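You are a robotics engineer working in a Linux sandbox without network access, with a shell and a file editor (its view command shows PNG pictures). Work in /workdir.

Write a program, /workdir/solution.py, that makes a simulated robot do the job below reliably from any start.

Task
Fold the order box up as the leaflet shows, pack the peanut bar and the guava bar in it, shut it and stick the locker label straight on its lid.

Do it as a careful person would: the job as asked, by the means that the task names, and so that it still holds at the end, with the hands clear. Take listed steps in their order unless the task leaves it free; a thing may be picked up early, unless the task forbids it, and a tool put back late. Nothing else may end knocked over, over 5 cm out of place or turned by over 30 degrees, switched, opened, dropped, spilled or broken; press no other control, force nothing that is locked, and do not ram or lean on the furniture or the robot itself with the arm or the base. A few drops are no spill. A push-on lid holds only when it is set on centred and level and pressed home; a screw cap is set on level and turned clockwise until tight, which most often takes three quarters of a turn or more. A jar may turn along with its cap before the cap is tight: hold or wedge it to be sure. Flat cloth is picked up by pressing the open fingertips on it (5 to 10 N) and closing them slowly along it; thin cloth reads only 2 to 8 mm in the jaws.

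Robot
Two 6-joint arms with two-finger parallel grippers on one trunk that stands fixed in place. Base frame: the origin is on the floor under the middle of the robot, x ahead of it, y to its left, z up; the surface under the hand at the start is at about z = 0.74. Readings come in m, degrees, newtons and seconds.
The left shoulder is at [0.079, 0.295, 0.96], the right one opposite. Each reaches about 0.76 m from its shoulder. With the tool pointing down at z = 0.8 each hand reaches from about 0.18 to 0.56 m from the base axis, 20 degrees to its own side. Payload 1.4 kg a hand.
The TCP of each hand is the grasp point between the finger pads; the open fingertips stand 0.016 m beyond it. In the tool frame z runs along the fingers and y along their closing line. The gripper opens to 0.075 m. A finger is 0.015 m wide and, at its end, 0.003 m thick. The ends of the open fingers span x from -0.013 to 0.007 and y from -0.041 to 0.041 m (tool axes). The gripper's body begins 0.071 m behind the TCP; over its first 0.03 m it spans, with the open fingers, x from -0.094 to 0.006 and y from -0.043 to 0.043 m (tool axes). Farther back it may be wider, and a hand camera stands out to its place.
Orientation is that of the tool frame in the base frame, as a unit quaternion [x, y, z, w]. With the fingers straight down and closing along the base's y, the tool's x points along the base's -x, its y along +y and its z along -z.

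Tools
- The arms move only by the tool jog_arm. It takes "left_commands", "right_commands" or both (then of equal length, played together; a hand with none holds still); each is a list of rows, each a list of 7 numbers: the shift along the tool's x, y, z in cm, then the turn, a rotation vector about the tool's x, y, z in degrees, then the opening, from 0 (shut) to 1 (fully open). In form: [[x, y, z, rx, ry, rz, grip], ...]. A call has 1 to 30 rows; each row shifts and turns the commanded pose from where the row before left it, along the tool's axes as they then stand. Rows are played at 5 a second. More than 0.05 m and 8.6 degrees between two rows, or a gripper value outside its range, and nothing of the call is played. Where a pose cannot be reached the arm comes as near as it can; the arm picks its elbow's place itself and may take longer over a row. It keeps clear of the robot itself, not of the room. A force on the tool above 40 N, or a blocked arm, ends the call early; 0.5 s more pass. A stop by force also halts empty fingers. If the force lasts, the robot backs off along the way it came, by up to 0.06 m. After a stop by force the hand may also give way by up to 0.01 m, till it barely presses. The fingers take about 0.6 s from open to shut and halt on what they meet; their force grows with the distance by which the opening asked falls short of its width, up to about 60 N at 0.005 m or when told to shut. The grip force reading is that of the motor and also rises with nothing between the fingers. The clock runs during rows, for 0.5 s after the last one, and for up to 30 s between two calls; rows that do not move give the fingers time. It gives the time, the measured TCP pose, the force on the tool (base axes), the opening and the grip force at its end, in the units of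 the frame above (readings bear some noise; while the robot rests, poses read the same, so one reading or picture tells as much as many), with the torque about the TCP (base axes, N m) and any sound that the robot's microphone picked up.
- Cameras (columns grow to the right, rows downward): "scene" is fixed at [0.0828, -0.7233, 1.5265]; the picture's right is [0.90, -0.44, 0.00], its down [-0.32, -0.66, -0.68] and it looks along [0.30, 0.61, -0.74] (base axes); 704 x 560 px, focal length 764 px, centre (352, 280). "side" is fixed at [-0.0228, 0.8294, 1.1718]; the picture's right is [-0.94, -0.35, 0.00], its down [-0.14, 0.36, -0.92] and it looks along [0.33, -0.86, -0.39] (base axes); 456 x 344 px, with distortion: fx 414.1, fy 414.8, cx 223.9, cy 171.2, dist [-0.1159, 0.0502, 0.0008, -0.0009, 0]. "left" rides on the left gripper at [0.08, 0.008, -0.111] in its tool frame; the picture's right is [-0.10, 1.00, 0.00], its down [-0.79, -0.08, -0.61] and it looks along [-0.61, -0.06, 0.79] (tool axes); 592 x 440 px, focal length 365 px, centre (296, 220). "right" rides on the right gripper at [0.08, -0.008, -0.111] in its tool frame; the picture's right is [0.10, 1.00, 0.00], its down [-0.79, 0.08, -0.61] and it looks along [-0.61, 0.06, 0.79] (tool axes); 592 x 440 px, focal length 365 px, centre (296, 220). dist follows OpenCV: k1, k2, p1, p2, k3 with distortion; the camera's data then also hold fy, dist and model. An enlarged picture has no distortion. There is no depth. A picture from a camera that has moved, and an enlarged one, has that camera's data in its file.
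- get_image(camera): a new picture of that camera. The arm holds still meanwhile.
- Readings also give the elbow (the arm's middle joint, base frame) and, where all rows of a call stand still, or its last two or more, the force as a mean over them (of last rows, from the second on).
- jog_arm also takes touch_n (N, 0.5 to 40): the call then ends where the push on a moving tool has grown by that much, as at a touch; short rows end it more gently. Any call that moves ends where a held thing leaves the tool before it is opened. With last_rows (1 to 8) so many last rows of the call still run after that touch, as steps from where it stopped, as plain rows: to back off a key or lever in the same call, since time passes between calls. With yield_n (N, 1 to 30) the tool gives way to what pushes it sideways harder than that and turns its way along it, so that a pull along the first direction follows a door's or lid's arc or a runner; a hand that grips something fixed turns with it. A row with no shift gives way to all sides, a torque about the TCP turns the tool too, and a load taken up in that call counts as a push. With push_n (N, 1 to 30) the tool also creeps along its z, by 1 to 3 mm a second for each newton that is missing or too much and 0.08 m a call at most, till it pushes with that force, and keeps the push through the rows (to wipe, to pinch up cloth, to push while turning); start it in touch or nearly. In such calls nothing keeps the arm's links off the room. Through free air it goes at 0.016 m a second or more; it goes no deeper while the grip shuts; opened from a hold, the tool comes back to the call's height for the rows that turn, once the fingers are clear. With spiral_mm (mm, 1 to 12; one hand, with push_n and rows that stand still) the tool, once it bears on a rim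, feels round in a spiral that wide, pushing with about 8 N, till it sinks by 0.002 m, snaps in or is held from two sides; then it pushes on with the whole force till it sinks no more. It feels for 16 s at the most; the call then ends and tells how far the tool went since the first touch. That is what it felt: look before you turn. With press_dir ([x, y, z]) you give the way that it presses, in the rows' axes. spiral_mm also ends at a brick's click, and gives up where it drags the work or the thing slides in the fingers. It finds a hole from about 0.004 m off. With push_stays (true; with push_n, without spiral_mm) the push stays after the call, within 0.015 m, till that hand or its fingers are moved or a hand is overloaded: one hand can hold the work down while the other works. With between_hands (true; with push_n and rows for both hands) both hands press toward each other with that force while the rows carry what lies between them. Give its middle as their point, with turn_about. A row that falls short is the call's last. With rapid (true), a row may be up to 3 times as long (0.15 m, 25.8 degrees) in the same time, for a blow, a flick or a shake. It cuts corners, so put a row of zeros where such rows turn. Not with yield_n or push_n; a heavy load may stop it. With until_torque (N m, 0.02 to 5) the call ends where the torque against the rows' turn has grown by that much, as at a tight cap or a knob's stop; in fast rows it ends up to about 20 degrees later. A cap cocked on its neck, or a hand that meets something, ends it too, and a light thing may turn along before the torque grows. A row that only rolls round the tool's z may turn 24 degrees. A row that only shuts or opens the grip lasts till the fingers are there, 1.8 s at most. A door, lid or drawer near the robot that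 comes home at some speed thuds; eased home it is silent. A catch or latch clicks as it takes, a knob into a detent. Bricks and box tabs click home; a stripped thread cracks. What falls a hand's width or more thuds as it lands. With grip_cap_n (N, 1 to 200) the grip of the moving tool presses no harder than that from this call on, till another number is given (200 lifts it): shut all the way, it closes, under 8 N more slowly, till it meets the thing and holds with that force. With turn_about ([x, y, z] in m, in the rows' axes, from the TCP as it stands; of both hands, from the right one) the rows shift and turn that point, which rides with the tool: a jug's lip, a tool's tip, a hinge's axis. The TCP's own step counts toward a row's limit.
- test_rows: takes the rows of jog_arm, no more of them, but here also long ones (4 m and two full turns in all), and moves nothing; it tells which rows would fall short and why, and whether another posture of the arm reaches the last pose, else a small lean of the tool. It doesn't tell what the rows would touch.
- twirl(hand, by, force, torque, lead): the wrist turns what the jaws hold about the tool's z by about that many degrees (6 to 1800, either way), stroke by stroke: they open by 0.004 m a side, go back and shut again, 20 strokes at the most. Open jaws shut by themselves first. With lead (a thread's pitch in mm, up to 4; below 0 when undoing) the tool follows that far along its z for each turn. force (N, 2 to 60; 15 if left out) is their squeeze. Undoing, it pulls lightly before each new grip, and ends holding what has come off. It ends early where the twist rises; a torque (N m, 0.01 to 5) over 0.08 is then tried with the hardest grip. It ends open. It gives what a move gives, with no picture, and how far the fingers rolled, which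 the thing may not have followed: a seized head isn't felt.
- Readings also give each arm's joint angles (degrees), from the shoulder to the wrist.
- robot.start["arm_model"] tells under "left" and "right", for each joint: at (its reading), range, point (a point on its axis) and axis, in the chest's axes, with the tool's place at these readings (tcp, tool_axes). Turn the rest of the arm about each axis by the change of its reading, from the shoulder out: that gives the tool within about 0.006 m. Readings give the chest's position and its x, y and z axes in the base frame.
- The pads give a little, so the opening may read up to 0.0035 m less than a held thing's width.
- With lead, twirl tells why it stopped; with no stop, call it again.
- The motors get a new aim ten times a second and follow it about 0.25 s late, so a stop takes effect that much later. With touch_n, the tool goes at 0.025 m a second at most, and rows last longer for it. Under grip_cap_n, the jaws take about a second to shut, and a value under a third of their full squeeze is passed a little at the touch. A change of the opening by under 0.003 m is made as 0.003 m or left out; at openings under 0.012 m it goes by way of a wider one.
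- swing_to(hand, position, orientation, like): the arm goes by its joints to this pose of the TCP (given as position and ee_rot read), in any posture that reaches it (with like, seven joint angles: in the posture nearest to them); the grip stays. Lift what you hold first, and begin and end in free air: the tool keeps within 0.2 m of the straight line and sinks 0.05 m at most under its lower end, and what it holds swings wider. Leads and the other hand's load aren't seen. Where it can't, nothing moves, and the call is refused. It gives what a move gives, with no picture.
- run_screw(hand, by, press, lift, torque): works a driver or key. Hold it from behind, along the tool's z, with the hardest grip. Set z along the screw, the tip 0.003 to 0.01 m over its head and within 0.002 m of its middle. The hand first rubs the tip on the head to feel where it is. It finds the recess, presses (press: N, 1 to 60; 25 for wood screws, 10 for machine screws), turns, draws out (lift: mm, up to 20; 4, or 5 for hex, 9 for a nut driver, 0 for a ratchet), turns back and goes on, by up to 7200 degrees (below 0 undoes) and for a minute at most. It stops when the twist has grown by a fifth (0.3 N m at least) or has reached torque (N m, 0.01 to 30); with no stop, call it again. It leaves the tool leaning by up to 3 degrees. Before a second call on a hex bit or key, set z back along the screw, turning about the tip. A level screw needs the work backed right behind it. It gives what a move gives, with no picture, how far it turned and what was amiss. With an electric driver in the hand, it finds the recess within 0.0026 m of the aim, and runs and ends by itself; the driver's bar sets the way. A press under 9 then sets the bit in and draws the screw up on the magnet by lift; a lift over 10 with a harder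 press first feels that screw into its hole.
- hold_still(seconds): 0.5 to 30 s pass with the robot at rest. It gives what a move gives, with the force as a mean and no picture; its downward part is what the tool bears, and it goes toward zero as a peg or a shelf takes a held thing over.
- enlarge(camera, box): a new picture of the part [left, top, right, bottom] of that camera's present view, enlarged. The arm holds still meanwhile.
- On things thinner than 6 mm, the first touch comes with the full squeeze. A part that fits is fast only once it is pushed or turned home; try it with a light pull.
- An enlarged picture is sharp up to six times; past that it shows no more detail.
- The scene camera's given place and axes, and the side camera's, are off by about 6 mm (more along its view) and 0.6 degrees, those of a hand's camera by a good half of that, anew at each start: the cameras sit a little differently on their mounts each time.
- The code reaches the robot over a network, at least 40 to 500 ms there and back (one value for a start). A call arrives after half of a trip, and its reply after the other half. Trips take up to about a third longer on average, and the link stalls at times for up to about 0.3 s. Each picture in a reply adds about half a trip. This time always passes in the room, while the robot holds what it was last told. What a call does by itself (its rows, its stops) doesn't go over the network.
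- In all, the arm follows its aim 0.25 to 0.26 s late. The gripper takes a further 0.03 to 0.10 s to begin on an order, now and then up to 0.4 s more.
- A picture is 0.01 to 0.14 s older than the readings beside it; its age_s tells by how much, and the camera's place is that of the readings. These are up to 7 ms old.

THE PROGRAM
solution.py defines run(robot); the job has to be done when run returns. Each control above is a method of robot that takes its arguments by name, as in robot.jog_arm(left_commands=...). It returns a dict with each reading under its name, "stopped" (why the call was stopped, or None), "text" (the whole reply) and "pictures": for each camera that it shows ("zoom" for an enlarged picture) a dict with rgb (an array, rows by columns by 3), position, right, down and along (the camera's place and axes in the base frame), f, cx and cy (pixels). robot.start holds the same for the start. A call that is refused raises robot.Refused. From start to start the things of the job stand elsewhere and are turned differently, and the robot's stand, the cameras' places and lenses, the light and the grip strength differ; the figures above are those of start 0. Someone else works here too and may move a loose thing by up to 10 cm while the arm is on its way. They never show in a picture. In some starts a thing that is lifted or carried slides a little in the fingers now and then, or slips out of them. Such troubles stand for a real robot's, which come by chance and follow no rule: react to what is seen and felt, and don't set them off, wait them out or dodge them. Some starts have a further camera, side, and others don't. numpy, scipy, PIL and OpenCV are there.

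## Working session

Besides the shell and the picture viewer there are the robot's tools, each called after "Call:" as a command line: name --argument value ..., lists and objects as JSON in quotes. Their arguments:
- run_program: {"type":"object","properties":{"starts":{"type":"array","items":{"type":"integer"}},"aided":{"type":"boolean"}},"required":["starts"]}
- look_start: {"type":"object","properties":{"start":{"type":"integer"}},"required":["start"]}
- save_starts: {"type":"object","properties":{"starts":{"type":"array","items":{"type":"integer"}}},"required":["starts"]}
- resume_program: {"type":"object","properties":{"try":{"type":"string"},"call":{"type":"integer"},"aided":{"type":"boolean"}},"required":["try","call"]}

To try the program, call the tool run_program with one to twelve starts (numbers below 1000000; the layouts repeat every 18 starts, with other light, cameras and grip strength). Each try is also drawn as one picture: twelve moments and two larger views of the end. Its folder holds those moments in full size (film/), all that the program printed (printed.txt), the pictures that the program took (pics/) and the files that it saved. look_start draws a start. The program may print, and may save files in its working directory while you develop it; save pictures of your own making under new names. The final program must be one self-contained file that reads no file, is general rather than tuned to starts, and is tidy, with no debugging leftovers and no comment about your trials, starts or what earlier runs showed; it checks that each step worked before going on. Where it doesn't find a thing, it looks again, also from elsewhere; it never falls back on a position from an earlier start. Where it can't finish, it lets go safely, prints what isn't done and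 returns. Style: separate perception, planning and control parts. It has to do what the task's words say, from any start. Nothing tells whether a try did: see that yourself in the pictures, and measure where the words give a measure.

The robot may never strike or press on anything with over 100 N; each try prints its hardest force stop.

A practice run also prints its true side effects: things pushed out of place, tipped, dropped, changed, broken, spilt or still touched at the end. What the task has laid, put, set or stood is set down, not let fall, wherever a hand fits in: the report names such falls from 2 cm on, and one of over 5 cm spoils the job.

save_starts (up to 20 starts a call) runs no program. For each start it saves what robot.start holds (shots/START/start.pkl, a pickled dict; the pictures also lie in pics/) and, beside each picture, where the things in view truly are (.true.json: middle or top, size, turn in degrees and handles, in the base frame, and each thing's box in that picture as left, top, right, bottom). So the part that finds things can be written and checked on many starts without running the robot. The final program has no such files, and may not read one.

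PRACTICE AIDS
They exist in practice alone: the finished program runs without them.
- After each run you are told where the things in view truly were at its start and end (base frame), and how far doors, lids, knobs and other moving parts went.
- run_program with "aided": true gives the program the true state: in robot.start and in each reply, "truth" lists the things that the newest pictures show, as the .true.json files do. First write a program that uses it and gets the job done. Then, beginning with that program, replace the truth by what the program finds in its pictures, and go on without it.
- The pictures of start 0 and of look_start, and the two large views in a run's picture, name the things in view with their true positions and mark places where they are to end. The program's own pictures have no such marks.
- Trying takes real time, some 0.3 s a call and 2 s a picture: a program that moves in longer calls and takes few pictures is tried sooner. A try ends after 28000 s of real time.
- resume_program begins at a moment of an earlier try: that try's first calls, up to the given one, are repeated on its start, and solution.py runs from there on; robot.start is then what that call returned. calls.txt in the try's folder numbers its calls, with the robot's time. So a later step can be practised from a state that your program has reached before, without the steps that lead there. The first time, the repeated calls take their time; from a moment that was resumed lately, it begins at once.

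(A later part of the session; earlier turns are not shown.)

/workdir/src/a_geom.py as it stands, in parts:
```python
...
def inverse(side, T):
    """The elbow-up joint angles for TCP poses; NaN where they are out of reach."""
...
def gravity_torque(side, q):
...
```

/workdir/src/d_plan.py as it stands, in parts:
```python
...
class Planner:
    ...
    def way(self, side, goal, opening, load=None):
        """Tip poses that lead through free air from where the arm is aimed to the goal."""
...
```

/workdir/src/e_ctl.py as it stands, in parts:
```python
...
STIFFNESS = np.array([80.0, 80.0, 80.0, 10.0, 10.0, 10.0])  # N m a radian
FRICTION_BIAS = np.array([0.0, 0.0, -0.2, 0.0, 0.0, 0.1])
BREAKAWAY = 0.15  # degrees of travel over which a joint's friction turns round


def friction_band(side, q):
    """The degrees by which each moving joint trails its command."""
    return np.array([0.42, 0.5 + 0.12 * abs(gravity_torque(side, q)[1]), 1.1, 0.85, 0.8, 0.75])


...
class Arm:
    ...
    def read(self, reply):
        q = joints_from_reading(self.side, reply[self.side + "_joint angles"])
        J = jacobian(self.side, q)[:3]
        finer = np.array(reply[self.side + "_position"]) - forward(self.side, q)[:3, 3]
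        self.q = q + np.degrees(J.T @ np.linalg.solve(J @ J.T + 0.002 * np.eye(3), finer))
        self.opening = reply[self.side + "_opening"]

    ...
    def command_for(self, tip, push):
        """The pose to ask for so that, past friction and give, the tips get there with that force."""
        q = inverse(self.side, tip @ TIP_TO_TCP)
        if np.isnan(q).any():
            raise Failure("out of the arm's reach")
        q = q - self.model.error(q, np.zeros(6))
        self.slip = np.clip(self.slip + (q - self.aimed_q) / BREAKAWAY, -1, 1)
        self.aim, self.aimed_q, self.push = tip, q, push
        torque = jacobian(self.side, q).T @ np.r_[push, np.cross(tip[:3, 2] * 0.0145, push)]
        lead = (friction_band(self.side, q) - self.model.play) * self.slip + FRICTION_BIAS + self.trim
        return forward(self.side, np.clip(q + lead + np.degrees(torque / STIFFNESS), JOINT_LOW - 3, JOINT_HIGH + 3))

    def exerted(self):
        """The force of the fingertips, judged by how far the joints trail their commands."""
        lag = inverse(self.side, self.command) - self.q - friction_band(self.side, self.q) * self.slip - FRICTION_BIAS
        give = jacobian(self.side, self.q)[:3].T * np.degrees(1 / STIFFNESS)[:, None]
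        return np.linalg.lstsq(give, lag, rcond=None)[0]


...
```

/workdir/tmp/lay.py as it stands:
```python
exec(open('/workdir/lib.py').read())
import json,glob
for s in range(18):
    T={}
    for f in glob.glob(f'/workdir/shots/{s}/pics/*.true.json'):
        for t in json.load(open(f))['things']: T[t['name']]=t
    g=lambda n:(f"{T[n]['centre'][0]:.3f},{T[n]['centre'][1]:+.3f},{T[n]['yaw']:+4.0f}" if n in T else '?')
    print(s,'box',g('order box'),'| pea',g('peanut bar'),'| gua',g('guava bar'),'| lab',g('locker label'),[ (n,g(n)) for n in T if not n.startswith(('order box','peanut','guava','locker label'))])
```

```bash
cd /workdir && cat src/f0_hands.py src/f1_moves.py exp/dev1.py exp/e10.py bx.sh out.sh lib.py dry.py
```

```text
DOWN = np.diag([-1.0, 1.0, -1.0])
MM = 0.001


def hand(heading, lean=(0.0, 0.0)):
    """A hand's orientation: its body lies toward the heading from its fingers, and its wrist
    leans by so many degrees toward x and y."""
    return rotvec(np.radians([-lean[1], lean[0], 0.0])) @ rot(Z, heading) @ DOWN


def leans(*sizes, count=8):
    return [size * np.array([cos(a), sin(a)]) for size in sizes for a in np.arange(count if size else 1) * 360 / count]


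def standing(R, point, opening=0.0):
    """The tip pose above a point at which the lowest corner of the fingers is at its height."""
    return pose(R, point + Z * (0.007 * abs(R[2, 0]) + (opening / 2 + 0.003) * abs(R[2, 1])))


class Hands:
    """Planned moves of the two hands."""

    HOLD_FORCE = 17.0

    def __init__(self, body, world):
        self.body, self.world, self.arms = body, world, body.arms
        self.planner = Planner(world, body.arms)
        self.holding = None

    def travel(self, side, goal, opening=None, load=None):
        arm = self.arms[side]
        opening = arm.aimed_opening if opening is None else opening
        joints, _ = self.planner.way(side, goal, max(opening, arm.opening), load)
        tips = forward(side, joints) @ TCP_TO_TIP
        progress = np.r_[0, np.cumsum([max(d / 0.03, a / 6.5) for d, a in map(gap, tips[:-1], tips[1:])])]
        count = int(progress[-1]) + 2
        marks = np.r_[np.arange(1, count - 1), count - 1.3, count - 1] / (count - 1) * progress[-1]
        joints = np.array([np.interp(marks, progress, column) for column in joints.T]).T
        openings = np.interp(marks, [0, progress[-1] * 0.8 + 1e-9], [arm.aimed_opening, opening])
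        arm.trim = np.zeros(6)
        self.body.follow(**{side: [Step(tip, o, pace=0.04) for tip, o in zip(forward(side, joints) @ TCP_TO_TIP, openings)]})

    def park(self, side):
        goal = pose(hand(0), (0.30, SIGN[side] * 0.38, 0.93))
        if gap(self.arms[side].aim, goal)[0] > 0.01:
            self.travel(side, goal)

    def holds(self, spots):
        """Ways to press the box down at any of the spots (box frame, mm)."""
        box, options = self.world.box, []
        for heading, lean in product(range(-150, 180, 30), leans(0, 20, 35)):
            R = hand(heading, lean)
            for spot in spots:
                tip = standing(R, apply(box, np.array(spot) * MM))
                steps = [Step(shifted(tip, 0.025 * Z)), Step(shifted(tip, 0.004 * Z)), Step(tip, pace=0.003),
                         Step(tip, push=-self.HOLD_FORCE * Z)]
                options += [Move(side, steps, (np.linalg.norm(lean) / 50) ** 2, spot) for side in SIDES]
        if self.holding and self.holding.note in spots:
            options.append(replace(self.holding, cost=-0.3))
        return options

    def take_hold(self, hold):
        if self.holding and self.holding.side == hold.side and self.holding.steps is hold.steps:
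            return
        self.let_go()
        if self.planner.way(hold.side, hold.steps[0].tip, 0.0)[1] > 2:
            self.park(OTHER[hold.side])
        self.travel(hold.side, hold.steps[0].tip, 0.0)
        self.body.follow(**{hold.side: hold.steps[1:]})
        self.holding = hold

    def let_go(self):
        if self.holding:
            hold, self.holding = self.holding, None
            self.body.follow(**{hold.side: [hold.steps[-2], hold.steps[0]]})

    def prepare(self, moves, touched, spots):
        """Chooses among the moves, holds the box down for it and brings its hand to its start."""
        move, hold = self.planner.best_with_hold(moves, touched, self.holds(spots))
        self.take_hold(hold)
        self.travel(move.side, move.steps[0].tip, move.steps[0].opening)
        return move

    def perform(self, move):
        self.body.follow(**{move.side: move.steps[1:]})
CREASE_STIFFNESS = 0.45  # N m a radian, for each metre of crease


class Hinge:
    """A crease as it stands in the room. Angle 0 is in line with the parent panel."""

    def __init__(self, world, name, **moved):
        panel = PANELS[name]
        frame = world.frames(**moved)[panel.parent]
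        self.name, self.pivot = name, apply(frame, panel.pivot)
        self.axis, self.outward, self.up = (frame[:3, :3] @ d for d in (panel.axis, panel.outward, Z))
        self.length = np.ptp(panel.outline @ panel.axis)

    def ray(self, angle):
        return cos(angle) * self.outward + sin(angle) * self.up

    def point(self, along, radius, angle, above=0.0):
        return self.pivot + (along * self.axis + radius * self.ray(angle) + above * self.ray(angle + 90)) * MM

    def resistance(self, angle, radius):
        """The force that holds the fresh crease at this angle."""
        strain = min(angle, np.clip(angle / 2, 30, 72))
        return CREASE_STIFFNESS * self.length * np.radians(strain) / (radius * MM) * self.ray(angle + 90)


def astride(hinge, angle, flip, slant=0.0):
    """A hand that points down a panel at this angle with a finger on either face, leaning by
    the slant along the crease. Flip tells which finger is on the upper face."""
    y, z = flip * hinge.ray(angle + 90), -cos(slant) * hinge.ray(angle) - sin(slant) * hinge.axis
    return np.column_stack([np.cross(y, z), y, z])


def edge_lifts(world, name, width, places, then):
    """Ways to raise a flat panel: a fingertip bears against its cut edge and carries that up.
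    The finger then gets behind the panel and goes on with the steps that then() gives."""
    hinge, opening, moves = Hinge(world, name), 0.03, []
    for side, along, flip, slant in product(SIDES, places, (1, -1), (0, -10, 10, -20, 20)):
        def finger(radius, angle, above, tilt=10.0):
            R = astride(hinge, 90 - tilt, flip, slant)
            return shifted(standing(R, hinge.point(along, radius, angle, above)), flip * R[:, 1] * opening / 2)

        steps = [Step(finger(width + 6, 0, 25), opening), Step(finger(width + 6, 0, 5), opening),
                 Step(finger(width + 5, 0, -2), opening, -1.5 * Z, pace=0.002),
                 Step(finger(width - 1, 0, -2), opening, -6.5 * hinge.ray(0))]
        steps += [Step(finger(width - 1, angle, -2), opening, -force * hinge.ray(angle), {name: angle}, pace)
                  for angle, force, pace in ((8, 6.5, 0.002), (30, 6, 0.005), (55, 5, 0.008), (78, 4, 0.008))]
        steps += [Step(finger(width + 8, 72, -2), opening, angles={name: 38}),
                  Step(finger(width + 10, 30, -2), opening, angles={name: 38}, pace=0.015),
                  Step(finger(width, 0, 6, 15), opening, angles={name: 38}, pace=0.012)]
        moves.append(Move(side, steps + then(hinge, along, flip, finger), (slant / 20) ** 2, (along, flip, slant)))
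    return moves
import pickle, time, os, re, sys, traceback
from scipy.optimize import least_squares
np.set_printoptions(precision=4,suppress=True,linewidth=200)
DRY=False
TN={'front':'front wall','back':'back wall','lid':'lid','tuck':'tuck flap'}
for _k in SIDES: TN.update({_k+' front ear':_k+' front ear',_k+' back ear':_k+' back ear',_k+' wing':_k+' lid wing',_k+' outer':_k+' outer wall',_k+' top':_k+' wall top',_k+' inner':_k+' inner wall'})
def project(p,P):
    d=(np.asarray(P)-p['position']); z=d@p['along']
    return np.stack([p['cx']+p['f']*(d@p['right'])/z,p['cy']+p['f']*(d@p['down'])/z],-1)
def fingertips(rgb):
    g=cv2.GaussianBlur(rgb[...,0].astype(np.float32),(0,0),.6); up=4
    G=cv2.resize(g,None,fx=up,fy=up,interpolation=cv2.INTER_LINEAR)
    lo=cv2.erode(G,np.ones((21,21))); hi=cv2.dilate(G,np.ones((21,21)))
    m=np.where(hi-lo>40,G<(lo+hi)/2,G<100).astype(np.uint8); m[:int(130*up)]=0; m[260*up:]=0
    cs=sorted(cv2.findContours(m,cv2.RETR_EXTERNAL,cv2.CHAIN_APPROX_NONE)[0],key=cv2.contourArea)[-2:]; o=[]
    for c in cs:
        c=(c[:,0]+.5)/up-.5; y=c[:,1].min(); o.append([c[c[:,1]<y+1.5,0].mean(),y])
    return np.array(sorted(o))
class DevBody(Body):
    n=0; fresh=0
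    def __init__(s,robot):
        super().__init__(robot); s.truth={}; s.note(robot.start); s.log=[]; s.res=[]; s.fixed={k:p for k,p in robot.start['pictures'].items() if k not in SIDES}
    def note(s,r):
        for t in r.get('truth') or []: s.truth[t['name']]=dict(t,n=s.n)
        s.t=r.get('t',getattr(s,'t',0))
    def call(s,name,**kw):
        s.n+=1
        if DRY:
            for a in s.arms.values(): a.q=a.aimed_q.copy(); a.opening=a.aimed_opening
            return dict(stopped=None,text='',pictures={'x':s.fixed['scene']})
        r=super().call(name,**kw); s.note(r)
        if name not in('get_image','enlarge'): s.fresh=s.n
        if name=='jog_arm':
            for k,a in s.arms.items():
                if k+'_commands' in kw and not a.push.any(): s.res.append((s.n,k,a.aimed_q.copy(),a.q.copy(),a.slip.copy(),inverse(k,a.command),sys._getframe(3).f_code.co_name))
        if 'left_position' in r:
            for l in r['text'].split('\n'):
                if not l.startswith(('t:','left_','right_','chest','left joints','right joints','stops so')): print('  >>',s.n,l)
        return r
    def pic(s,cam,box=None,tag=''):
        r=s.call('get_image',camera=cam) if box is None else s.call('enlarge',camera=cam,box=[int(b) for b in box])
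        p=dict(next(iter(r['pictures'].values()))); p.update(cam=cam,n=s.n,tag=tag,truth=dict(s.truth),arms={k:dict(q=a.q.copy(),slip=a.slip.copy(),tip=a.tip,opening=a.opening) for k,a in s.arms.items()})
        s.log.append(p); return p
class P(pickle.Pickler):
    def persistent_id(s,o):
        if isinstance(o,type) and globals().get(o.__name__) is o and o.__module__==Body.__module__: return o.__name__
        if o is ROBOT: return 'ROBOT'
class U(pickle.Unpickler):
    def persistent_load(s,i): return globals()[i]
class Dev:
    def __init__(s,robot):
        s.body=DevBody(robot); s.world=World(); s.hands=Hands(s.body,s.world); s.arms=s.body.arms
        s.wb={k:white(p['rgb']) for k,p in robot.start['pictures'].items()}; s.sync()
    def zoom(s,P=(0,0,.03),cam='scene',r=.16,tag=''):
        P=apply(s.world.box,P)+r*np.array([[1,0,0],[-1,0,0],[0,1,0],[0,-1,0],[0,0,1],[0,0,-.3]]); p=s.body.fixed[cam]; uv=project(p,P); h,w=p['rgb'].shape[:2]
        return s.body.pic(cam,[max(0,uv[:,0].min()),max(0,uv[:,1].min()),min(w,uv[:,0].max()),min(h,uv[:,1].max())],tag)
    def truebox(s):
        T=s.body.truth; b=T['order box']; a=b['yaw']+90; c=np.array(b['centre']); A=[];Bq=[]
        if s.world.box is not None:
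            a0=np.degrees(np.arctan2(s.world.box[1,0],s.world.box[0,0])); a=a0+wrap(a-a0,180)
        for n,p in (('left outer wall',(0,.0932)),('right outer wall',(0,-.0932)),('front wall',(-.0565,0)),('back wall',(.0565,0))):
            t=T.get('order box '+n)
            if t and t['n']>=s.body.fresh: A.append(p); Bq.append(t['pivot'][:2])
        A=np.array(A+[(0,0)]);Bq=np.array(Bq+[c[:2]])
        if len(A)>3:
            a0,b0=A-A.mean(0),Bq-Bq.mean(0); a2=np.degrees(np.arctan2((a0[:,0]*b0[:,1]-a0[:,1]*b0[:,0]).sum(),(a0*b0).sum())); a+=np.clip(wrap(a2-a),-.5,.5)
        R=rot(Z,a); return pose(R,[*(Bq-A@R[:2,:2].T).mean(0),.7415])
    def sync(s):
        w=s.world; T=s.body.truth
        if DRY: return
        w.box=s.truebox(); w.angles.update({k:T['order box '+v]['now'] for k,v in TN.items() if 'order box '+v in T})
        for n in ('peanut bar','guava bar'):
            if n in T: w.things[n]=Block(pose(rot(Z,T[n]['yaw']),T[n]['centre']),np.array(T[n]['size'])/2,.012,2)
        if 'locker label' in T and 'feeder' not in w.things:
            t=T['locker label']; L=pose(rot(Z,t['yaw']),t['centre']); w.things['feeder']=Block(L@pose(p=(0,.048,-.0375)),np.array([.06,.072,.0375]))
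    def stale(s,names): return [n for n in names if s.body.truth.get('order box '+TN[n],{'n':-1})['n']<s.body.fresh]
    def look(s,*names):
        for i in range(4):
            s.sync(); st=s.stale(names)
            if DRY or not st and s.body.truth['order box']['n']>=s.body.fresh: break
            c=apply(inv(s.world.box)@s.world.frames()[st[0]],PANELS[st[0]].outline.mean(0)) if st else (0,0,0)
            s.zoom(c,cam='scene' if i<2 or 'side' not in s.body.fixed else 'side',r=(.05,.09)[i%2])
        s.sync()
    def show(s,tag='',*sides):
        s.sync(); T=s.body.truth; b=T['order box']; ab=lambda k:''.join(w[0] for w in k.split()) if ' ' in k else k; B=s.world.box
        t=f"{s.body.n} {s.body.t:.0f}s {tag} box {B[0,3]*1e3:.0f},{B[1,3]*1e3:.0f},{np.degrees(np.arctan2(B[1,0],B[0,0])):.1f}{' TILT%d'%b['tilt'] if b['tilt'] else ''} "+' '.join(f"{ab(k)}={v:.0f}"+('?' if s.stale([k]) else '') for k,v in s.world.angles.items() if abs(v)>=1 and not(s.world.is_fast(k) and abs(v-90)<3 and getattr(s,'quiet',0)))
        for k in sides:
            a=s.arms[k]; r=lambda v:','.join(f'{x:.0f}' for x in v); t+=f" | {k[0]} {r(apply(inv(B),a.tip[:3,3])*1e3)} e{r((a.tip[:3,3]-a.aim[:3,3])*1e3)} w{np.round(a.exerted(),1)}"+(f" o{a.opening*1e3:.1f}" if a.opening>.0005 else '')
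        print(re.sub(r'\s+',' ',t))
    def do(s,moves,touched,spots,tag='',each=(),watch=(),pics=()):
        t0=time.process_time()
        try: m=s.hands.prepare(moves,touched,spots)
        except Failure: why(moves); raise
        h=s.hands.holding
        print(f'# {tag} {m.side} {m.note} cost {m.cost:.2f} | hold {h.note} {np.round(-h.steps[0].tip[:2,2],2)} | cpu {time.process_time()-t0:.1f}'.replace('array','').replace('np.float64',''))
        s.steps(m,tag,each,watch,pics); return m
    def steps(s,m,tag='',each=(),watch=(),pics=()):
        if each: s.look(*watch)
        cuts=list(range(1,len(m.steps))) if each is True else sorted({c%len(m.steps) for c in each}|{len(m.steps)-1}); i=1
        for c in cuts:
            s.body.follow(**{m.side:m.steps[i:c+1]}); i=c+1
            if c in pics or c-len(m.steps) in pics: s.zoom(tag=f'{tag}{c}')
            if c==cuts[-1]: s.look(*watch)
            if DRY: s.world.angles.update(m.steps[c].angles); continue
            s.show(f' {tag}{c}',m.side)
    def checkpoint(s,name):
        if DRY: return
        log,s.body.log=s.body.log,[]; P(open(f'ck_{name}.pkl','wb')).dump(s); s.body.log=log; print('CHECKPOINT',name,os.path.basename(os.getcwd()),s.body.n)
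    def calibrate(s):
        B=s.world.box; obs=[]; H=s.hands; PV=pose(p=[0,0,.13])
        for k in SIDES: H.park(k)
        for k in SIDES:
            g=SIGN[k]
            for hd,ln,h in [(-20,(10,5),.17),(-90,(0,0),.08),(-90,(-20,25),.04),(-50,(20,0),.03),(0,(-25,0),.05),(10,(0,35),.04),(60,(15,20),.08),(80,(-10,10),.03)]:
                ms=[]
                for du,dv,dh in product((0,.03,.06),(.0,.04,.08,.12,.16),(0,-10,-25)):
                    R=hand(g*(hd+dh*np.sign(hd)),(ln[0],g*ln[1])); ms.append(Move(k,[Step(pose(R,apply(B,[du,g*dv,h])),.075)],abs(dv-.12)*5+du*3+abs(dh)/30))
                try: m=H.planner.best(ms,())
                except Failure: continue
                H.travel(k,m.steps[0].tip,.075); p=s.body.pic(k); f=flatfit(p,B,s.wb[k])
                if f['inl']>50 and np.median(abs(f['r']))<.3: obs.append((k,p,inv(B)@f['C']@PV,np.linalg.cholesky(np.linalg.inv(f['cov']+np.diag([.0004**2]*3+[.0015**2]*3))).T))
            H.park(k)
        tips={k:fingertips(np.median([o[1]['rgb'] for o in obs if o[0]==k],0)) for k in SIDES}
        def res(x):
            o=[x[48:]/[.1,.1,.03,.1]]; Bx=B@pose(rot(Z,x[50]),(x[48]/1e3,x[49]/1e3,x[51]/1e3))
            for i,k in enumerate(SIDES):
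                m=s.arms[k].model; m.values=x[24*i:24*i+24]; p=[q[1] for q in obs if q[0]==k][0]
                o+=[(m.values-m.USUAL)/m.SPREAD,(proj(m.mount,p,np.array([[.0068,-.0388,.0135],[.0068,.0388,.0135]]))-tips[k]).ravel()/.5]
            for k,p,M,W in obs:
                a=p['arms'][k]; m=s.arms[k].model; D=inv(Bx@M)@forward(k,a['q']+m.error(a['q'],a['slip']))@m.mount@PV
                o.append(W@np.r_[D[:3,3],log_rot(D[:3,:3])])
            return np.concatenate(o)
        r=least_squares(res,np.r_[ArmModel.USUAL,ArmModel.USUAL,0,0,0,0],max_nfev=5); res(r.x)
        print('cal',len(obs),np.round(r.x[:12],1),np.round(r.x[24:36],1),'box',np.round(r.x[48:],1),'rms %.2f'%r.fun[60:].std())
        for a in s.arms.values(): a.aim=a.tip; a.aimed_q=a.q.copy()
def restore(run,name): return U(open(f'/workdir/runs/{run}/ck_{name}.pkl','rb')).load()
def run(robot):
    global ROBOT,D; ROBOT=robot; D=None
    try: main(robot)
    except Exception as e: print('EXC',repr(e),[(f.name,f.lineno) for f in traceback.extract_tb(e.__traceback__)][1:])
    if D and not DRY: pickle.dump(dict(log=D.body.log,res=D.body.res,models={k:a.model.__dict__ for k,a in D.arms.items()}),open('log.pkl','wb')); print('\n'*2500)
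def why(moves,n=3):
    o=[]
    for m in moves:
        q=inverse(m.side,np.array([s.tip for s in m.steps])@TIP_TO_TCP); j=joint_margin(q); sh=np.nan_to_num(SHELF.gaps(arm_balls(m.side,q,np.array([s.opening for s in m.steps]))).min(1),nan=1)
        o.append((min(j.min(),sh.min()*1e3-8),m.side,m.note,'step',int(j.argmin()),np.round(q[j.argmin()]),'shelf',int(sh.argmin()),int(sh.min()*1e3)))
    for e in sorted(o,key=lambda e:-e[0])[:n]: print('  why %.0f'%e[0],*e[1:])
def main(robot):
    global D
    d=D=restore('016_start4','cal'); w=d.world; n='left wing'
    def up(h,along,flip,finger):
        return [Step(finger(38,a,-1.5,15),.03,angles={n:a}) for a in (20,60,100,140,100,60)]+[Step(finger(75,65,-1.5,15),.03,angles={n:70})]
    d.do(edge_lifts(w,n,49.5,(170,180),up),[n],[(u,v,1.5) for u in(100,130,160) for v in(-70,-35,0,35)],'wing',each=(3,7,10,14),watch=['back','lid',n])
    h=Hinge(w,n); ms=[]
    for slant in (0,-10,-20):
        R=astride(h,80,-1,slant); T=pose(R,h.point(175,22,80))
        S=[Step(shifted(T,.05*Z),.05),Step(T,.05)]+[Step(T,o,angles={n:80}) for o in (.003,0,0)]; G=inv(w.frames(**{n:80})[n])@T
        for b,l in ((20,0),(45,0),(70,-20),(85,-35),(100,-50),(115,-65),(130,-80),(145,-95),(160,-110),(130,-80),(90,-45)):
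            A={n:80,'back':b,'lid':l}; S.append(Step(w.frames(**A)[n]@G,0,angles=A,pace=.01))
        S+=[Step(S[-1].tip,.05,angles=A),Step(S[-1].tip@pose(p=(0,0,-.04)),.05,angles=A)]; ms.append(Move('left',S,abs(slant)/10,slant))
    d.do(ms,[n],[(u,v,1.5) for u in(-20,10) for v in(-185,-125,-70)],'back',each=(4,6,7,8,9,10,11,12,13,14,15),watch=['back','lid',n],pics=(6,13,-1))
    d.checkpoint('back')
#!/bin/bash
/workdir/build.sh src/a_geom.py src/b_model.py src/c0_world.py src/c1_armmodel.py src/d_plan.py src/e_ctl.py src/f0_hands.py src/f1_moves.py exp/flatfit.py exp/dev1.py "$@"
#!/bin/bash
d=${1:-$(ls -d /workdir/runs/* | tail -1)}; date +%T; echo $d; grep . $d/printed.txt | cut -c1-260
import sys; sys.path.insert(0,'/workdir')
for f in open('/workdir/bx.sh').read().split('build.sh')[1].split()[:-1]: exec(compile(open('/workdir/'+f).read(),f,'exec'))
from mont import mont
from plot import plot,grid
ROBOT=None
import sys,os,types; os.chdir('/workdir/tmp')
m=types.ModuleType('sol'); sys.modules['sol']=m; G=m.__dict__; exec(compile(open('/workdir/solution.py').read(),'solution.py','exec'),G)
G['DRY']=True; G['run'](object())
```

View /workdir/start0/pics/000_scene.png

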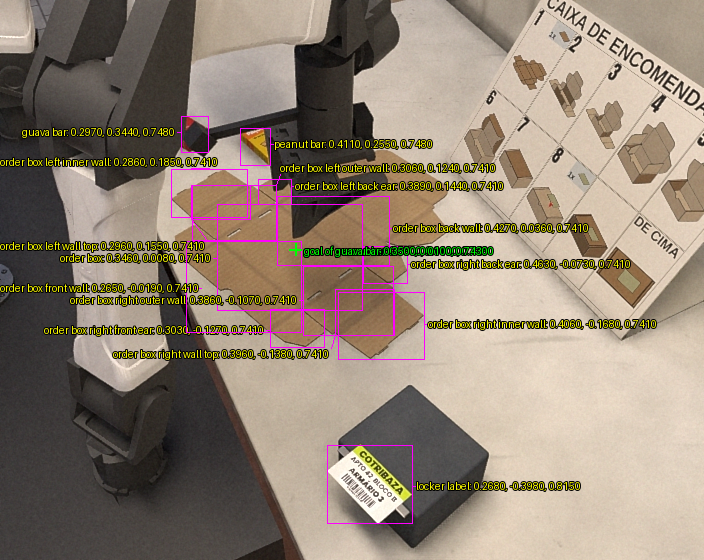

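```bash
cd /workdir && ls runs runs/016_start4 runs/016_start4/pics | head -80; cat build.sh mont.py plot.py exp/flatfit.py exp/e9.py exp/e11.py; python3 tmp/lay.py 2>/dev/null | head -40
```

```text
runs:
002_start6
003_start4
004_start17
004_start4
004_start5
005_start17
005_start5
006_start17
007_start1
008_start17
009_start17
010_start17
011_start17
012_start17
013_start17
014_start17
015_start4
015_start6
016_start4
017_start4
018_start11
018_start12
018_start15

runs/016_start4:
calls.txt
ck_cal.pkl
ck_front.pkl
film
film.png
log.pkl
pics
printed.txt
solution.py

runs/016_start4/pics:
000_left.json
000_left.png
000_right.json
000_right.png
000_scene.json
000_scene.png
000_side.json
000_side.png
005_left.json
005_left.png
008_left.json
008_left.png
010_left.json
010_left.png
013_left.json
013_left.png
015_left.json
015_left.png
018_left.json
018_left.png
020_left.json
020_left.png
023_left.json
023_left.png
027_right.json
027_right.png
029_right.json
029_right.png
032_right.json
032_right.png
034_right.json
034_right.png
037_right.json
037_right.png
039_right.json
039_right.png
042_right.json
042_right.png
044_right.json
044_right.png
#!/bin/bash
# usage: build.sh file1 file2 ...  -> solution.py
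cd /workdir; for f in "$@"; do cat $f; echo; echo; done > solution.py; python3 -m py_compile solution.py
import sys,cv2,numpy as np,glob
def mont(ims,out,cols=3,w=520,labels=None):
    o=[]
    for i,im in enumerate(ims):
        if isinstance(im,str): lab=im.split('/')[-1]; im=cv2.imread(im)
        else: lab=str(i)
        if labels: lab=labels[i]
        h=int(w*0.795); s=min(w/im.shape[1],h/im.shape[0]); r=cv2.resize(im,None,fx=s,fy=s,interpolation=cv2.INTER_AREA)
        c=np.zeros((h,w,3),np.uint8); c[:r.shape[0],:r.shape[1]]=r[:h,:w]
        cv2.putText(c,lab,(4,14),0,0.45,(0,0,0),3); cv2.putText(c,lab,(4,14),0,0.45,(0,255,255),1); o.append(c)
    while len(o)%cols: o.append(o[0]*0)
    cv2.imwrite(out,np.vstack([np.hstack(o[i:i+cols]) for i in range(0,len(o),cols)]))
if __name__=='__main__':
    mont(sys.argv[3:],'/workdir/tmp/m.png',int(sys.argv[1]),int(sys.argv[2]))
import numpy as np,cv2
COL=[(200,0,0),(0,0,220),(0,150,0),(200,0,200),(0,160,200),(160,160,0),(90,90,90),(0,0,0)]
def plot(series,title='',w=400,h=260,line=False,xl=None,yl=None):
    im=np.full((h,w,3),255,np.uint8)
    xs=np.concatenate([np.asarray(s[0],float) for s in series]); ys=np.concatenate([np.asarray(s[1],float) for s in series])
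    x0,x1=xl or (xs.min(),xs.max()+1e-9); y0,y1=yl or (ys.min(),ys.max()+1e-9)
    f=lambda x,y:(int(35+(x-x0)/(x1-x0)*(w-45)),int(h-20-(y-y0)/(y1-y0)*(h-40)))
    def ticks(a,b):
        s=10**np.floor(np.log10((b-a)/2)); s*= 1 if (b-a)/s<8 else 2 if (b-a)/s<15 else 5
        return np.arange(np.ceil(a/s),np.floor(b/s)+1)*s
    for t in ticks(x0,x1): cv2.line(im,f(t,y0),f(t,y1),(220,220,220)); cv2.putText(im,'%g'%t,(f(t,y0)[0]-8,h-6),0,.33,(0,0,0))
    for t in ticks(y0,y1): cv2.line(im,f(x0,t),f(x1,t),(220,220,220)); cv2.putText(im,'%g'%t,(2,f(x0,t)[1]+3),0,.33,(0,0,0))
    for i,(x,y) in enumerate(series):
        P=[f(a,b) for a,b in zip(x,y)]
        for p in P: cv2.circle(im,p,2,COL[i%8],-1)
        if line: cv2.polylines(im,[np.array(P)],False,COL[i%8])
    cv2.putText(im,title,(40,13),0,.45,(0,0,0)); return im
def grid(ims,cols,out='/workdir/tmp/p.png'):
    while len(ims)%cols: ims.append(ims[0]*0+255)
    cv2.imwrite(out,np.vstack([np.hstack(ims[i:i+cols]) for i in range(0,len(ims),cols)]))
def campose(p): 
    M=np.array([p['right'],p['down'],p['along']]).T; U,_,V=np.linalg.svd(M); return pose(U@V,p['position'])
def white(rgb):
    im=cv2.resize(rgb,None,fx=.25,fy=.25,interpolation=cv2.INTER_AREA).reshape(-1,3).astype(float)+1
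    w=np.log(im[:,0]/im[:,2]); h=np.log(im[:,0]/im[:,1])
    ok=(im[:,1]>130)&(im.max(1)<250)&(w<0.3)&(w>-0.2)
    return np.median(w[ok]),np.median(h[ok])
def feats(rgb,wb):
    f=np.log(cv2.GaussianBlur(rgb.astype(np.float32),(0,0),0.7)+4)
    return np.dstack([f[...,1],f[...,0]-f[...,2]-wb[0],f[...,0]-f[...,1]-wb[1]]).astype(np.float32)
def proj(C,p,P):
    d=apply(inv(C),P); z=np.maximum(d[...,2],1e-3); return np.stack([p['cx']+p['f']*d[...,0]/z,p['cy']+p['f']*d[...,1]/z],-1)
EP=np.vstack([q.edge_points for q in PANELS.values()]); EN=np.vstack([q.edge_normals for q in PANELS.values()])
def dpose(x): return pose(rotvec(x[3:6]),x[:3])
def flatfit(p,B,wb,C=None,ranges=(60,45,30,20,12,8,5,3,3),prior=(0.01,0.07),piv=0.13):
    F=feats(p['rgb'],wb); H,W=F.shape[:2]
    C0=campose(p); C=C0.copy() if C is None else C
    P=apply(B,EP+[0,0,CARD/2]); N=EN@B[:3,:3].T; Pb=apply(B,EP-[0,0,CARD/2])
    PV=pose(p=[0,0,piv]); D=inv(PV)@inv(C0)@C@PV; x=np.r_[D[:3,3],log_rot(D[:3,:3])]
    mk=lambda x:C0@PV@dpose(x)@inv(PV)
    for rg in ranges:
        C=mk(x); uv=proj(C,p,P); t=proj(C,p,P+np.cross(Z,N)*1e-4)-uv; t/=np.linalg.norm(t,axis=1,keepdims=True)+1e-12
        n=np.c_[t[:,1],-t[:,0]]; n*=np.sign(((proj(C,p,P+N*1e-4)-uv)*n).sum(1))[:,None]
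        strip=np.maximum(((proj(C,p,Pb)-uv)*n).sum(1),0)
        s=np.arange(-rg-6,rg+18.01,0.5); g=(uv[:,None]+n[:,None]*s[None,:,None]).astype(np.float32)
        S=cv2.remap(F,g[...,0],g[...,1],cv2.INTER_LINEAR,borderMode=cv2.BORDER_CONSTANT,borderValue=(0,-1,0))
        L=S[...,0]; card=(abs(S[...,1]-.4)<.15)&(abs(S[...,2]-.15)<.1)&(L>3.8); tab=(abs(S[...,1])<.2)&(L>4.5)
        i=np.arange(12,12+4*rg+1); o=np.minimum(i[None]+6+np.round(2*strip).astype(int)[:,None],len(s)-1)
        ok=card[:,i-6]&card[:,i-10]&np.take_along_axis(tab,o,1)
        E=np.exp(L); gr=(E[:,i+1]-E[:,i-1])/E[:,i-6]
        sg=np.where(strip>0.01,-1,1)[:,None]; sc=gr*sg*ok
        if rg>5: sc=np.maximum(sc,(S[:,i-2,1]-S[:,i+2,1])*ok)
        j=(sc*(1-0.5*abs(s[i])/rg)).argmax(1); a=np.arange(len(j)); good=(sc[a,j]>0.04)&(j>0)&(j<len(i)-1)
        if rg<=5: good&=(strip<=0.01)|(strip>2)
        jj=np.clip(j,1,len(i)-2); y0,y1,y2=[(gr*sg)[a,jj+k] for k in (-1,0,1)]
        off=s[i][j]+0.5*np.clip(0.5*(y0-y2)/np.minimum(y0-2*y1+y2,-1e-6),-1,1)*(rg<=5)
        tgt=uv+n*off[:,None]
        Pg,ng,tg=P[good],n[good],tgt[good]
        res=lambda x:((proj(mk(x),p,Pg)-tg)*ng).sum(1)
        for it in range(4):
            r=res(x); J=np.array([(res(x+e*1e-6)-r)/1e-6 for e in np.eye(6)]).T
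            sig=max(0.5,rg/6); w=1/(1+(r/sig)**2)/sig**2/10
            Pr=np.diag([1/prior[0]**2]*3+[1/prior[1]**2]*3); A=J.T@(J*w[:,None])
            x=x-np.linalg.solve(A+Pr,J.T@(w*r)+Pr@x)
    r=res(x); C=mk(x)
    return dict(C=C,x=x,r=r,good=good,P=Pg,n=ng,t=tg,cov=np.linalg.inv(A+Pr),strip=strip[good],inl=(abs(r)<1).sum(),vis=((uv>0)&(uv<[W,H])).all(1).sum())
def draw(p,C,frames,col=(0,255,0),im=None,s=1):
    if im is None: im=cv2.resize(np.ascontiguousarray(p['rgb'][...,::-1]),None,fx=s,fy=s)
    for n,q in PANELS.items():
        for loop in [q.outline]+q.holes:
            P=apply(frames[n],loop)
            if apply(inv(C),P)[:,2].min()<0.01: continue
            cv2.polylines(im,[np.round(((proj(C,p,P)+.5)*s-.5)*8).astype(np.int32)],True,col,1,cv2.LINE_AA,3)
    return im
def main(robot):
    b=Bot.restore(robot,'012_start17','ear'); B=b.box()
    def sh(t): b.show(t,'left')
    Rl=tool(0,0,-40)
    def P(a,r=42,s=1): a=np.radians(a); return at(B,Rl,[80,88+r*np.cos(a)+s*4.5*np.sin(a),r*np.sin(a)-s*4.5*np.cos(a)],False)
    b.go(left=[at(B,Rl,[80,160,30]),at(B,Rl,[80,160,5]),P(15)],grip={'left':0},step=.01)
    for top,f in ((170,0),(185,3),(185,15)):
        b.go(left=[P(a) for a in np.linspace(15,top,8)],step=.008); b.go(left=P(top),push={'left':[0,0,-f]},n=3); sh(f'to{top} {f}')
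        b.go(left=P(top),push={'left':[0,0,0]},n=3)
        b.go(left=[P(a) for a in np.linspace(top,15,6)],step=.008); sh(f'  back')
    b.go(left=[P(a) for a in np.linspace(15,140,8)]+[P(150,20),P(160,12),P(180,10)],step=.008); b.go(left=P(180,10),push={'left':[0,0,-15]},n=3); sh('crease'); b.call('hold_still',seconds=3)
    b.go(left=[P(150,20),P(90),P(30)],push={'left':[0,0,0]},step=.008); sh('back')
    Rl=tool(0,0,0)
    b.go(left=[P(60,80),P(100,80),P(130,70),P(130,42,-1)])
    for low in (70,50,30,10,-5):
        b.go(left=[P(a,42,-1) for a in np.linspace(130,low,6)],step=.008); sh(f'rev{low}')
        b.go(left=[P(a,42,-1) for a in np.linspace(low,130,6)],step=.008); sh(f'  back')
    b.save()
def main(robot):
    global D
    d=D=Dev(robot); H=d.hands; rg=np.random.default_rng(1); b=d.body
    for k in SIDES: H.park(k)
    def ok(k,T):
        q=inverse(k,T@TIP_TO_TCP)
        if joint_margin(q)<5: return False
        m,r=arm_balls(k,q,.075); return (SIGN[k]*m[:,1]-r).min()>.02 and SHELF.gaps((m,r)).min()>.03 and (m[:,2]-r).min()>.85 and (m[:,0]+r).max()<.64
    for i in range(170):
        big=i%3==0; tg={}
        for k in SIDES:
            while 1:
                A=d.arms[k].aim; sc=1 if big else rg.choice([.03,.1,.25])
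                T=pose(hand(rg.uniform(-100,100),rg.normal(size=2)*18),(rg.uniform(.25,.6),SIGN[k]*rg.uniform(.05,.35),rg.uniform(.85,.9))) if big else pose(rotvec(rg.normal(size=3)*.2*sc*rg.integers(2))@A[:3,:3],A[:3,3]+rg.normal(size=3)*.08*sc)
                if all(ok(k,blend(A,T,s)) for s in np.linspace(.15,1,7)): break
            tg[k]=[Step(T,.075,pace=.03 if big else rg.choice([.003,.008]))]
        b.follow(**tg)
        if i%10==0: b.follow(**{k:v*4 for k,v in tg.items()})
0 box 0.346,+0.008, -71 | pea 0.411,+0.255, +12 | gua 0.297,+0.344,-157 | lab 0.268,-0.398, -74 []
1 box 0.265,+0.152,-100 | pea 0.433,+0.394, -55 | gua 0.231,+0.493, -31 | lab 0.440,-0.245, -91 []
2 box 0.505,-0.015, +50 | pea 0.351,+0.287,-108 | gua 0.509,+0.317,+155 | lab 0.495,-0.291, -90 []
3 box 0.367,+0.088,-108 | pea 0.354,+0.493, +53 | gua 0.563,+0.324, -10 | lab 0.464,-0.288, -52 []
4 box 0.365,+0.065, -96 | pea 0.580,+0.353,+123 | gua 0.319,+0.309,+105 | lab 0.524,-0.265,-123 []
5 box 0.343,+0.112, -90 | pea 0.304,+0.381, -28 | gua 0.400,+0.425,-176 | lab 0.490,-0.283, -78 []
6 box 0.383,+0.064, -81 | pea 0.291,+0.340,-121 | gua 0.489,+0.389, +20 | lab 0.399,-0.270,-128 [('label feeder', '0.446,-0.307,-128')]
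7 box 0.375,-0.113,-105 | pea 0.368,+0.250,+167 | gua 0.535,+0.125, -66 | lab 0.565,-0.361,-119 []
8 box 0.255,+0.040, -97 | pea 0.293,+0.349, -24 | gua 0.476,+0.243, +57 | lab 0.448,-0.336, -70 []
9 box 0.279,+0.074, -80 | pea 0.357,+0.291,+128 | gua 0.491,+0.350,-134 | lab 0.355,-0.359,-107 []
10 box 0.330,+0.119, -85 | pea 0.372,+0.364,-136 | gua 0.349,+0.477, -62 | lab 0.383,-0.280, -60 []
11 box 0.448,+0.087,-124 | pea 0.548,+0.399, +54 | gua 0.569,+0.546, -37 | lab 0.376,-0.263, -78 [('label feeder', '0.435,-0.251, -78')]
12 box 0.401,+0.138, -79 | pea 0.453,+0.428, +72 | gua 0.572,+0.396, +25 | lab 0.559,-0.233, -71 []
13 box 0.394,-0.121,-113 | pea 0.315,+0.206, -56 | gua 0.545,+0.093,-110 | lab 0.522,-0.417,-103 []
14 box 0.407,+0.168,-121 | pea 0.453,+0.456,+148 | gua 0.662,+0.250, +70 | lab 0.542,-0.297,-110 []
15 box 0.449,+0.084, -97 | pea 0.443,+0.366,-177 | gua 0.641,+0.304,  +1 | lab 0.603,-0.264, -92 []
16 box 0.251,+0.020, -64 | pea 0.290,+0.287,-146 | gua 0.431,+0.333,-130 | lab 0.474,-0.346, -51 []
17 box 0.329,+0.022, -93 | pea 0.217,+0.393,+100 | gua 0.435,+0.340, +19 | lab 0.405,-0.236, -94 []
```

```bash
cd /workdir && python3 - <<'E'
import re
s=open('src/e_ctl.py').read()
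s=s.replace('''FRICTION_BIAS = np.array([0.0, 0.0, -0.2, 0.0, 0.0, 0.1])
''','')
s=s.replace('''def friction_band(side, q):
    """The degrees by which each moving joint trails its command."""
    return np.array([0.42, 0.5 + 0.12 * abs(gravity_torque(side, q)[1]), 1.1, 0.85, 0.8, 0.75])
''','''def trailing(side, q, slip):
    """The degrees by which each joint trails its command when it has last moved that way."""
    load = gravity_torque(side, q)
    band = [0.43, 0.27, 0.32, 0.85, 0.82, 0.68] + np.abs(load) * [0, 0.14, 0.14, 0.27, 0.49, 0]
    return band * slip + [-0.09, 0.07, -0.28, 0.22, -0.03, -0.01] + load * [0, -0.03, -0.01, -0.09, -0.34, 0]
''')
s=s.replace("lead = (friction_band(self.side, q) - self.model.play) * self.slip + FRICTION_BIAS + self.trim","lead = trailing(self.side, q, self.slip) - self.model.play * self.slip + self.trim")
s=s.replace("lag = inverse(self.side, self.command) - self.q - friction_band(self.side, self.q) * self.slip - FRICTION_BIAS","lag = inverse(self.side, self.command) - self.q - trailing(self.side, self.q, self.slip)")
open('src/e_ctl.py','w').write(s)
E
python3 - <<'E'
import json
t=json.load(open('/workdir/shots/4/pics/000_scene.true.json'))
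for e in (t if isinstance(t,list) else t.get('things',t)):
    if e['name'] in('order box','order box lid','order box back wall','peanut bar','locker label'): print(e)
E
cat runs/017_start4/printed.txt | grep . | head -20; cat tmp/fr2.py | head -40
```

```text
{'name': 'order box', 'centre': [0.365, 0.065, 0.741], 'size': [0.186, 0.113, 0.003], 'yaw': -96.0, 'tilt': 0, 'foot_top_z': [0.74, 0.743], 'box': [266, 261, 351, 351]}
{'name': 'peanut bar', 'centre': [0.58, 0.353, 0.748], 'size': [0.052, 0.085, 0.017], 'yaw': 123.0, 'tilt': 0, 'foot_top_z': [0.74, 0.757], 'box': [402, 179, 450, 212]}
{'name': 'locker label', 'centre': [0.524, -0.265, 0.815], 'size': [0.076, 0.046, 0.0], 'yaw': -123.0, 'tilt': 0, 'foot_top_z': [0.815, 0.816], 'box': [379, 442, 440, 509]}
{'name': 'order box back wall', 'centre': [0.45, 0.055, 0.741], 'moves': 'turns', 'axis': [-0.11, -0.99, 0.0], 'pivot': [0.421, 0.058, 0.741], 'now': -0.0, 'shut_open': [90.0, 0.0], 'box': [334, 269, 382, 355]}
# wing left (170, -1, -10) cost 0.42 | hold (160, -70, 1.5) [-0.34  0.  ] | cpu 0.6
40 79s wing3 box 366,65,-6.1 | l 165,116,4 e-5,1,2 w[-0. -6.8 -1. ] o29.9
41 82s wing7 box 366,65,-6.1 | l 161,78,35 e-8,0,-17 w[-0.3 0.1 0.7] o29.2
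42 85s wing10 box 366,65,-6.1 | l 163,118,7 e-6,3,-4 w[ 0.4 -0.5 0.9] o29.2
43 88s wing14 box 366,65,-6.1 | l 167,39,27 e-2,1,-5 w[-0. 0.1 1.2] o29.2
44 92s wing17 box 366,65,-6.1 | l 170,99,72 e1,-1,-2 w[-0.2 0.3 0.5] o29.2
# back left -10 cost 1.00 | hold (-20, -125, 1.5) [-0. -0.] | cpu 0.6
49 108s back4 box 366,65,-6.1 | l 170,83,11 e-6,-2,-11 w[-0.3 0.7 3.2]
51 111s back6 box 366,65,-6.1 | l 117,86,90 e-8,2,-9 w[ 1.1 -0.3 0.5]
52 113s back7 box 366,65,-6.1 | l 95,86,109 e-3,1,-5 w[-0.8 0.2 1.1]
53 114s back8 box 366,65,-6.1 | l 82,87,114 e-2,1,-4 w[-1.1 0.4 1. ]
54 115s back9 box 366,65,-6.1 | l 68,87,114 e-1,1,-3 w[-1.3 0.5 1.4]
55 116s back10 box 366,65,-6.1 | l 52,87,108 e-2,2,-5 w[-1.8 0.7 2. ]
56 118s back11 box 366,65,-6.1 | l 39,87,100 e-3,2,-5 w[-0.6 0.2 0.8]
57 119s back12 box 366,65,-6.1 | l 27,88,86 e-5,3,-8 w[-2.3 0.6 2.8]
59 120s back13 box 366,65,-6.1 | l 19,88,72 e-5,3,-8 w[-1.1 0.1 1.9]
60 122s back14 box 366,65,-6.1 | l 46,83,110 e3,-4,5 w[-1.3 0.6 -0.2]
61 124s back15 box 366,65,-6.1 | l 87,83,118 e3,-3,2 w[-2.9 1.1 1.3]
67 126s back17 box 366,65,-6.1 | l 53,92,139 e1,-1,1 w[-2.5 1. 1.3] o49.9
CHECKPOINT back 017_start4 67
import io,contextlib
with contextlib.redirect_stdout(io.StringIO()): exec(open('/workdir/tmp/fr.py').read())
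K=list(product((11,12,15),SIDES)); T0=[read_pose(pickle.load(open(f'/workdir/shots/{s}/start.pkl','rb')),k) for s,k in K]
def res(x,use=1):
    o=[[] for j in range(6)]; c=x[:36].reshape(6,6)
    for i,(d,(s,k)) in enumerate(zip(S,K)):
        e=x[36+12*i:48+12*i]; n=np.linspace(0,1,len(d['q']))
        C=forward(k,d['qc']); Pv=pose(p=T0[i][:3,3]); C=Pv@dpose(np.r_[e[:3]/1e3,np.radians(e[3:6])]*(use>0))@inv(Pv)@C; C=shifted(C,n[:,None]*e[6:9]/1e3*(use>1))
        lag=inverse(k,C)-d['q']; r=lag-(d['sl']*(c[0]+c[1]*abs(d['g']))+c[2]+c[3]*d['g']+c[4]*d['v']/10)
        for j in range(6): o[j].append(r[d['m%d'%j],j])
    return [np.concatenate(a) for a in o]
for use in (0,1,2):
    r=least_squares(lambda x:np.r_[np.concatenate(res(x,use))/.2,x/5],np.zeros(36+72),loss='soft_l1',max_nfev=15)
    print(use,np.round([1.48*np.median(abs(a)) for a in res(r.x,use)],2))
    if use:
        print(np.round(r.x[:30].reshape(5,6),2))
        for i in range(6): print(np.round(r.x[36+12*i:45+12*i],2),np.round(np.degrees(log_rot(DOWN@T0[i][:3,:3].T)),2))
    if use==1:
        R=res(r.x,1); ims=[]
        for j in range(6):
            Q=[d['q'][d['m%d'%j],j] for d in S]; Rs=np.split(R[j],np.cumsum([len(q) for q in Q])[:-1]); f=np.arange(2,400,.5)
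            ims.append(plot([(f,sum(abs(np.exp(1j*np.radians(np.outer(f,q)))@r_)**2/len(q) for q,r_ in zip(Q,Rs)))],f'spec j{j}',500,250,line=True))
        grid(ims,3)
R=res(r.x,2)
for j in range(6):
    Q=[d['q'][d['m%d'%j],j] for d in S]; SL=[d['sl'][d['m%d'%j],j] for d in S]; Rs=np.split(np.clip(R[j],-.6,.6),np.cumsum([len(q) for q in Q])[:-1]); o=[]
    for same in (1,-1):
      for lo,hi in ((0.001,.5),(.5,1),(1,2),(2,3),(3,5),(5,8),(8,12),(12,20)):
        v=np.concatenate([np.outer(r_,r_)[(abs(q[:,None]-q)>lo)&(abs(q[:,None]-q)<hi)&(np.outer(s,s)==same)] for q,r_,s in zip(Q,Rs,SL)]); o.append(v.mean()/np.concatenate(Rs).var())
    print('corr',j,np.round(o[:8],1),np.round(o[8:],1))
```

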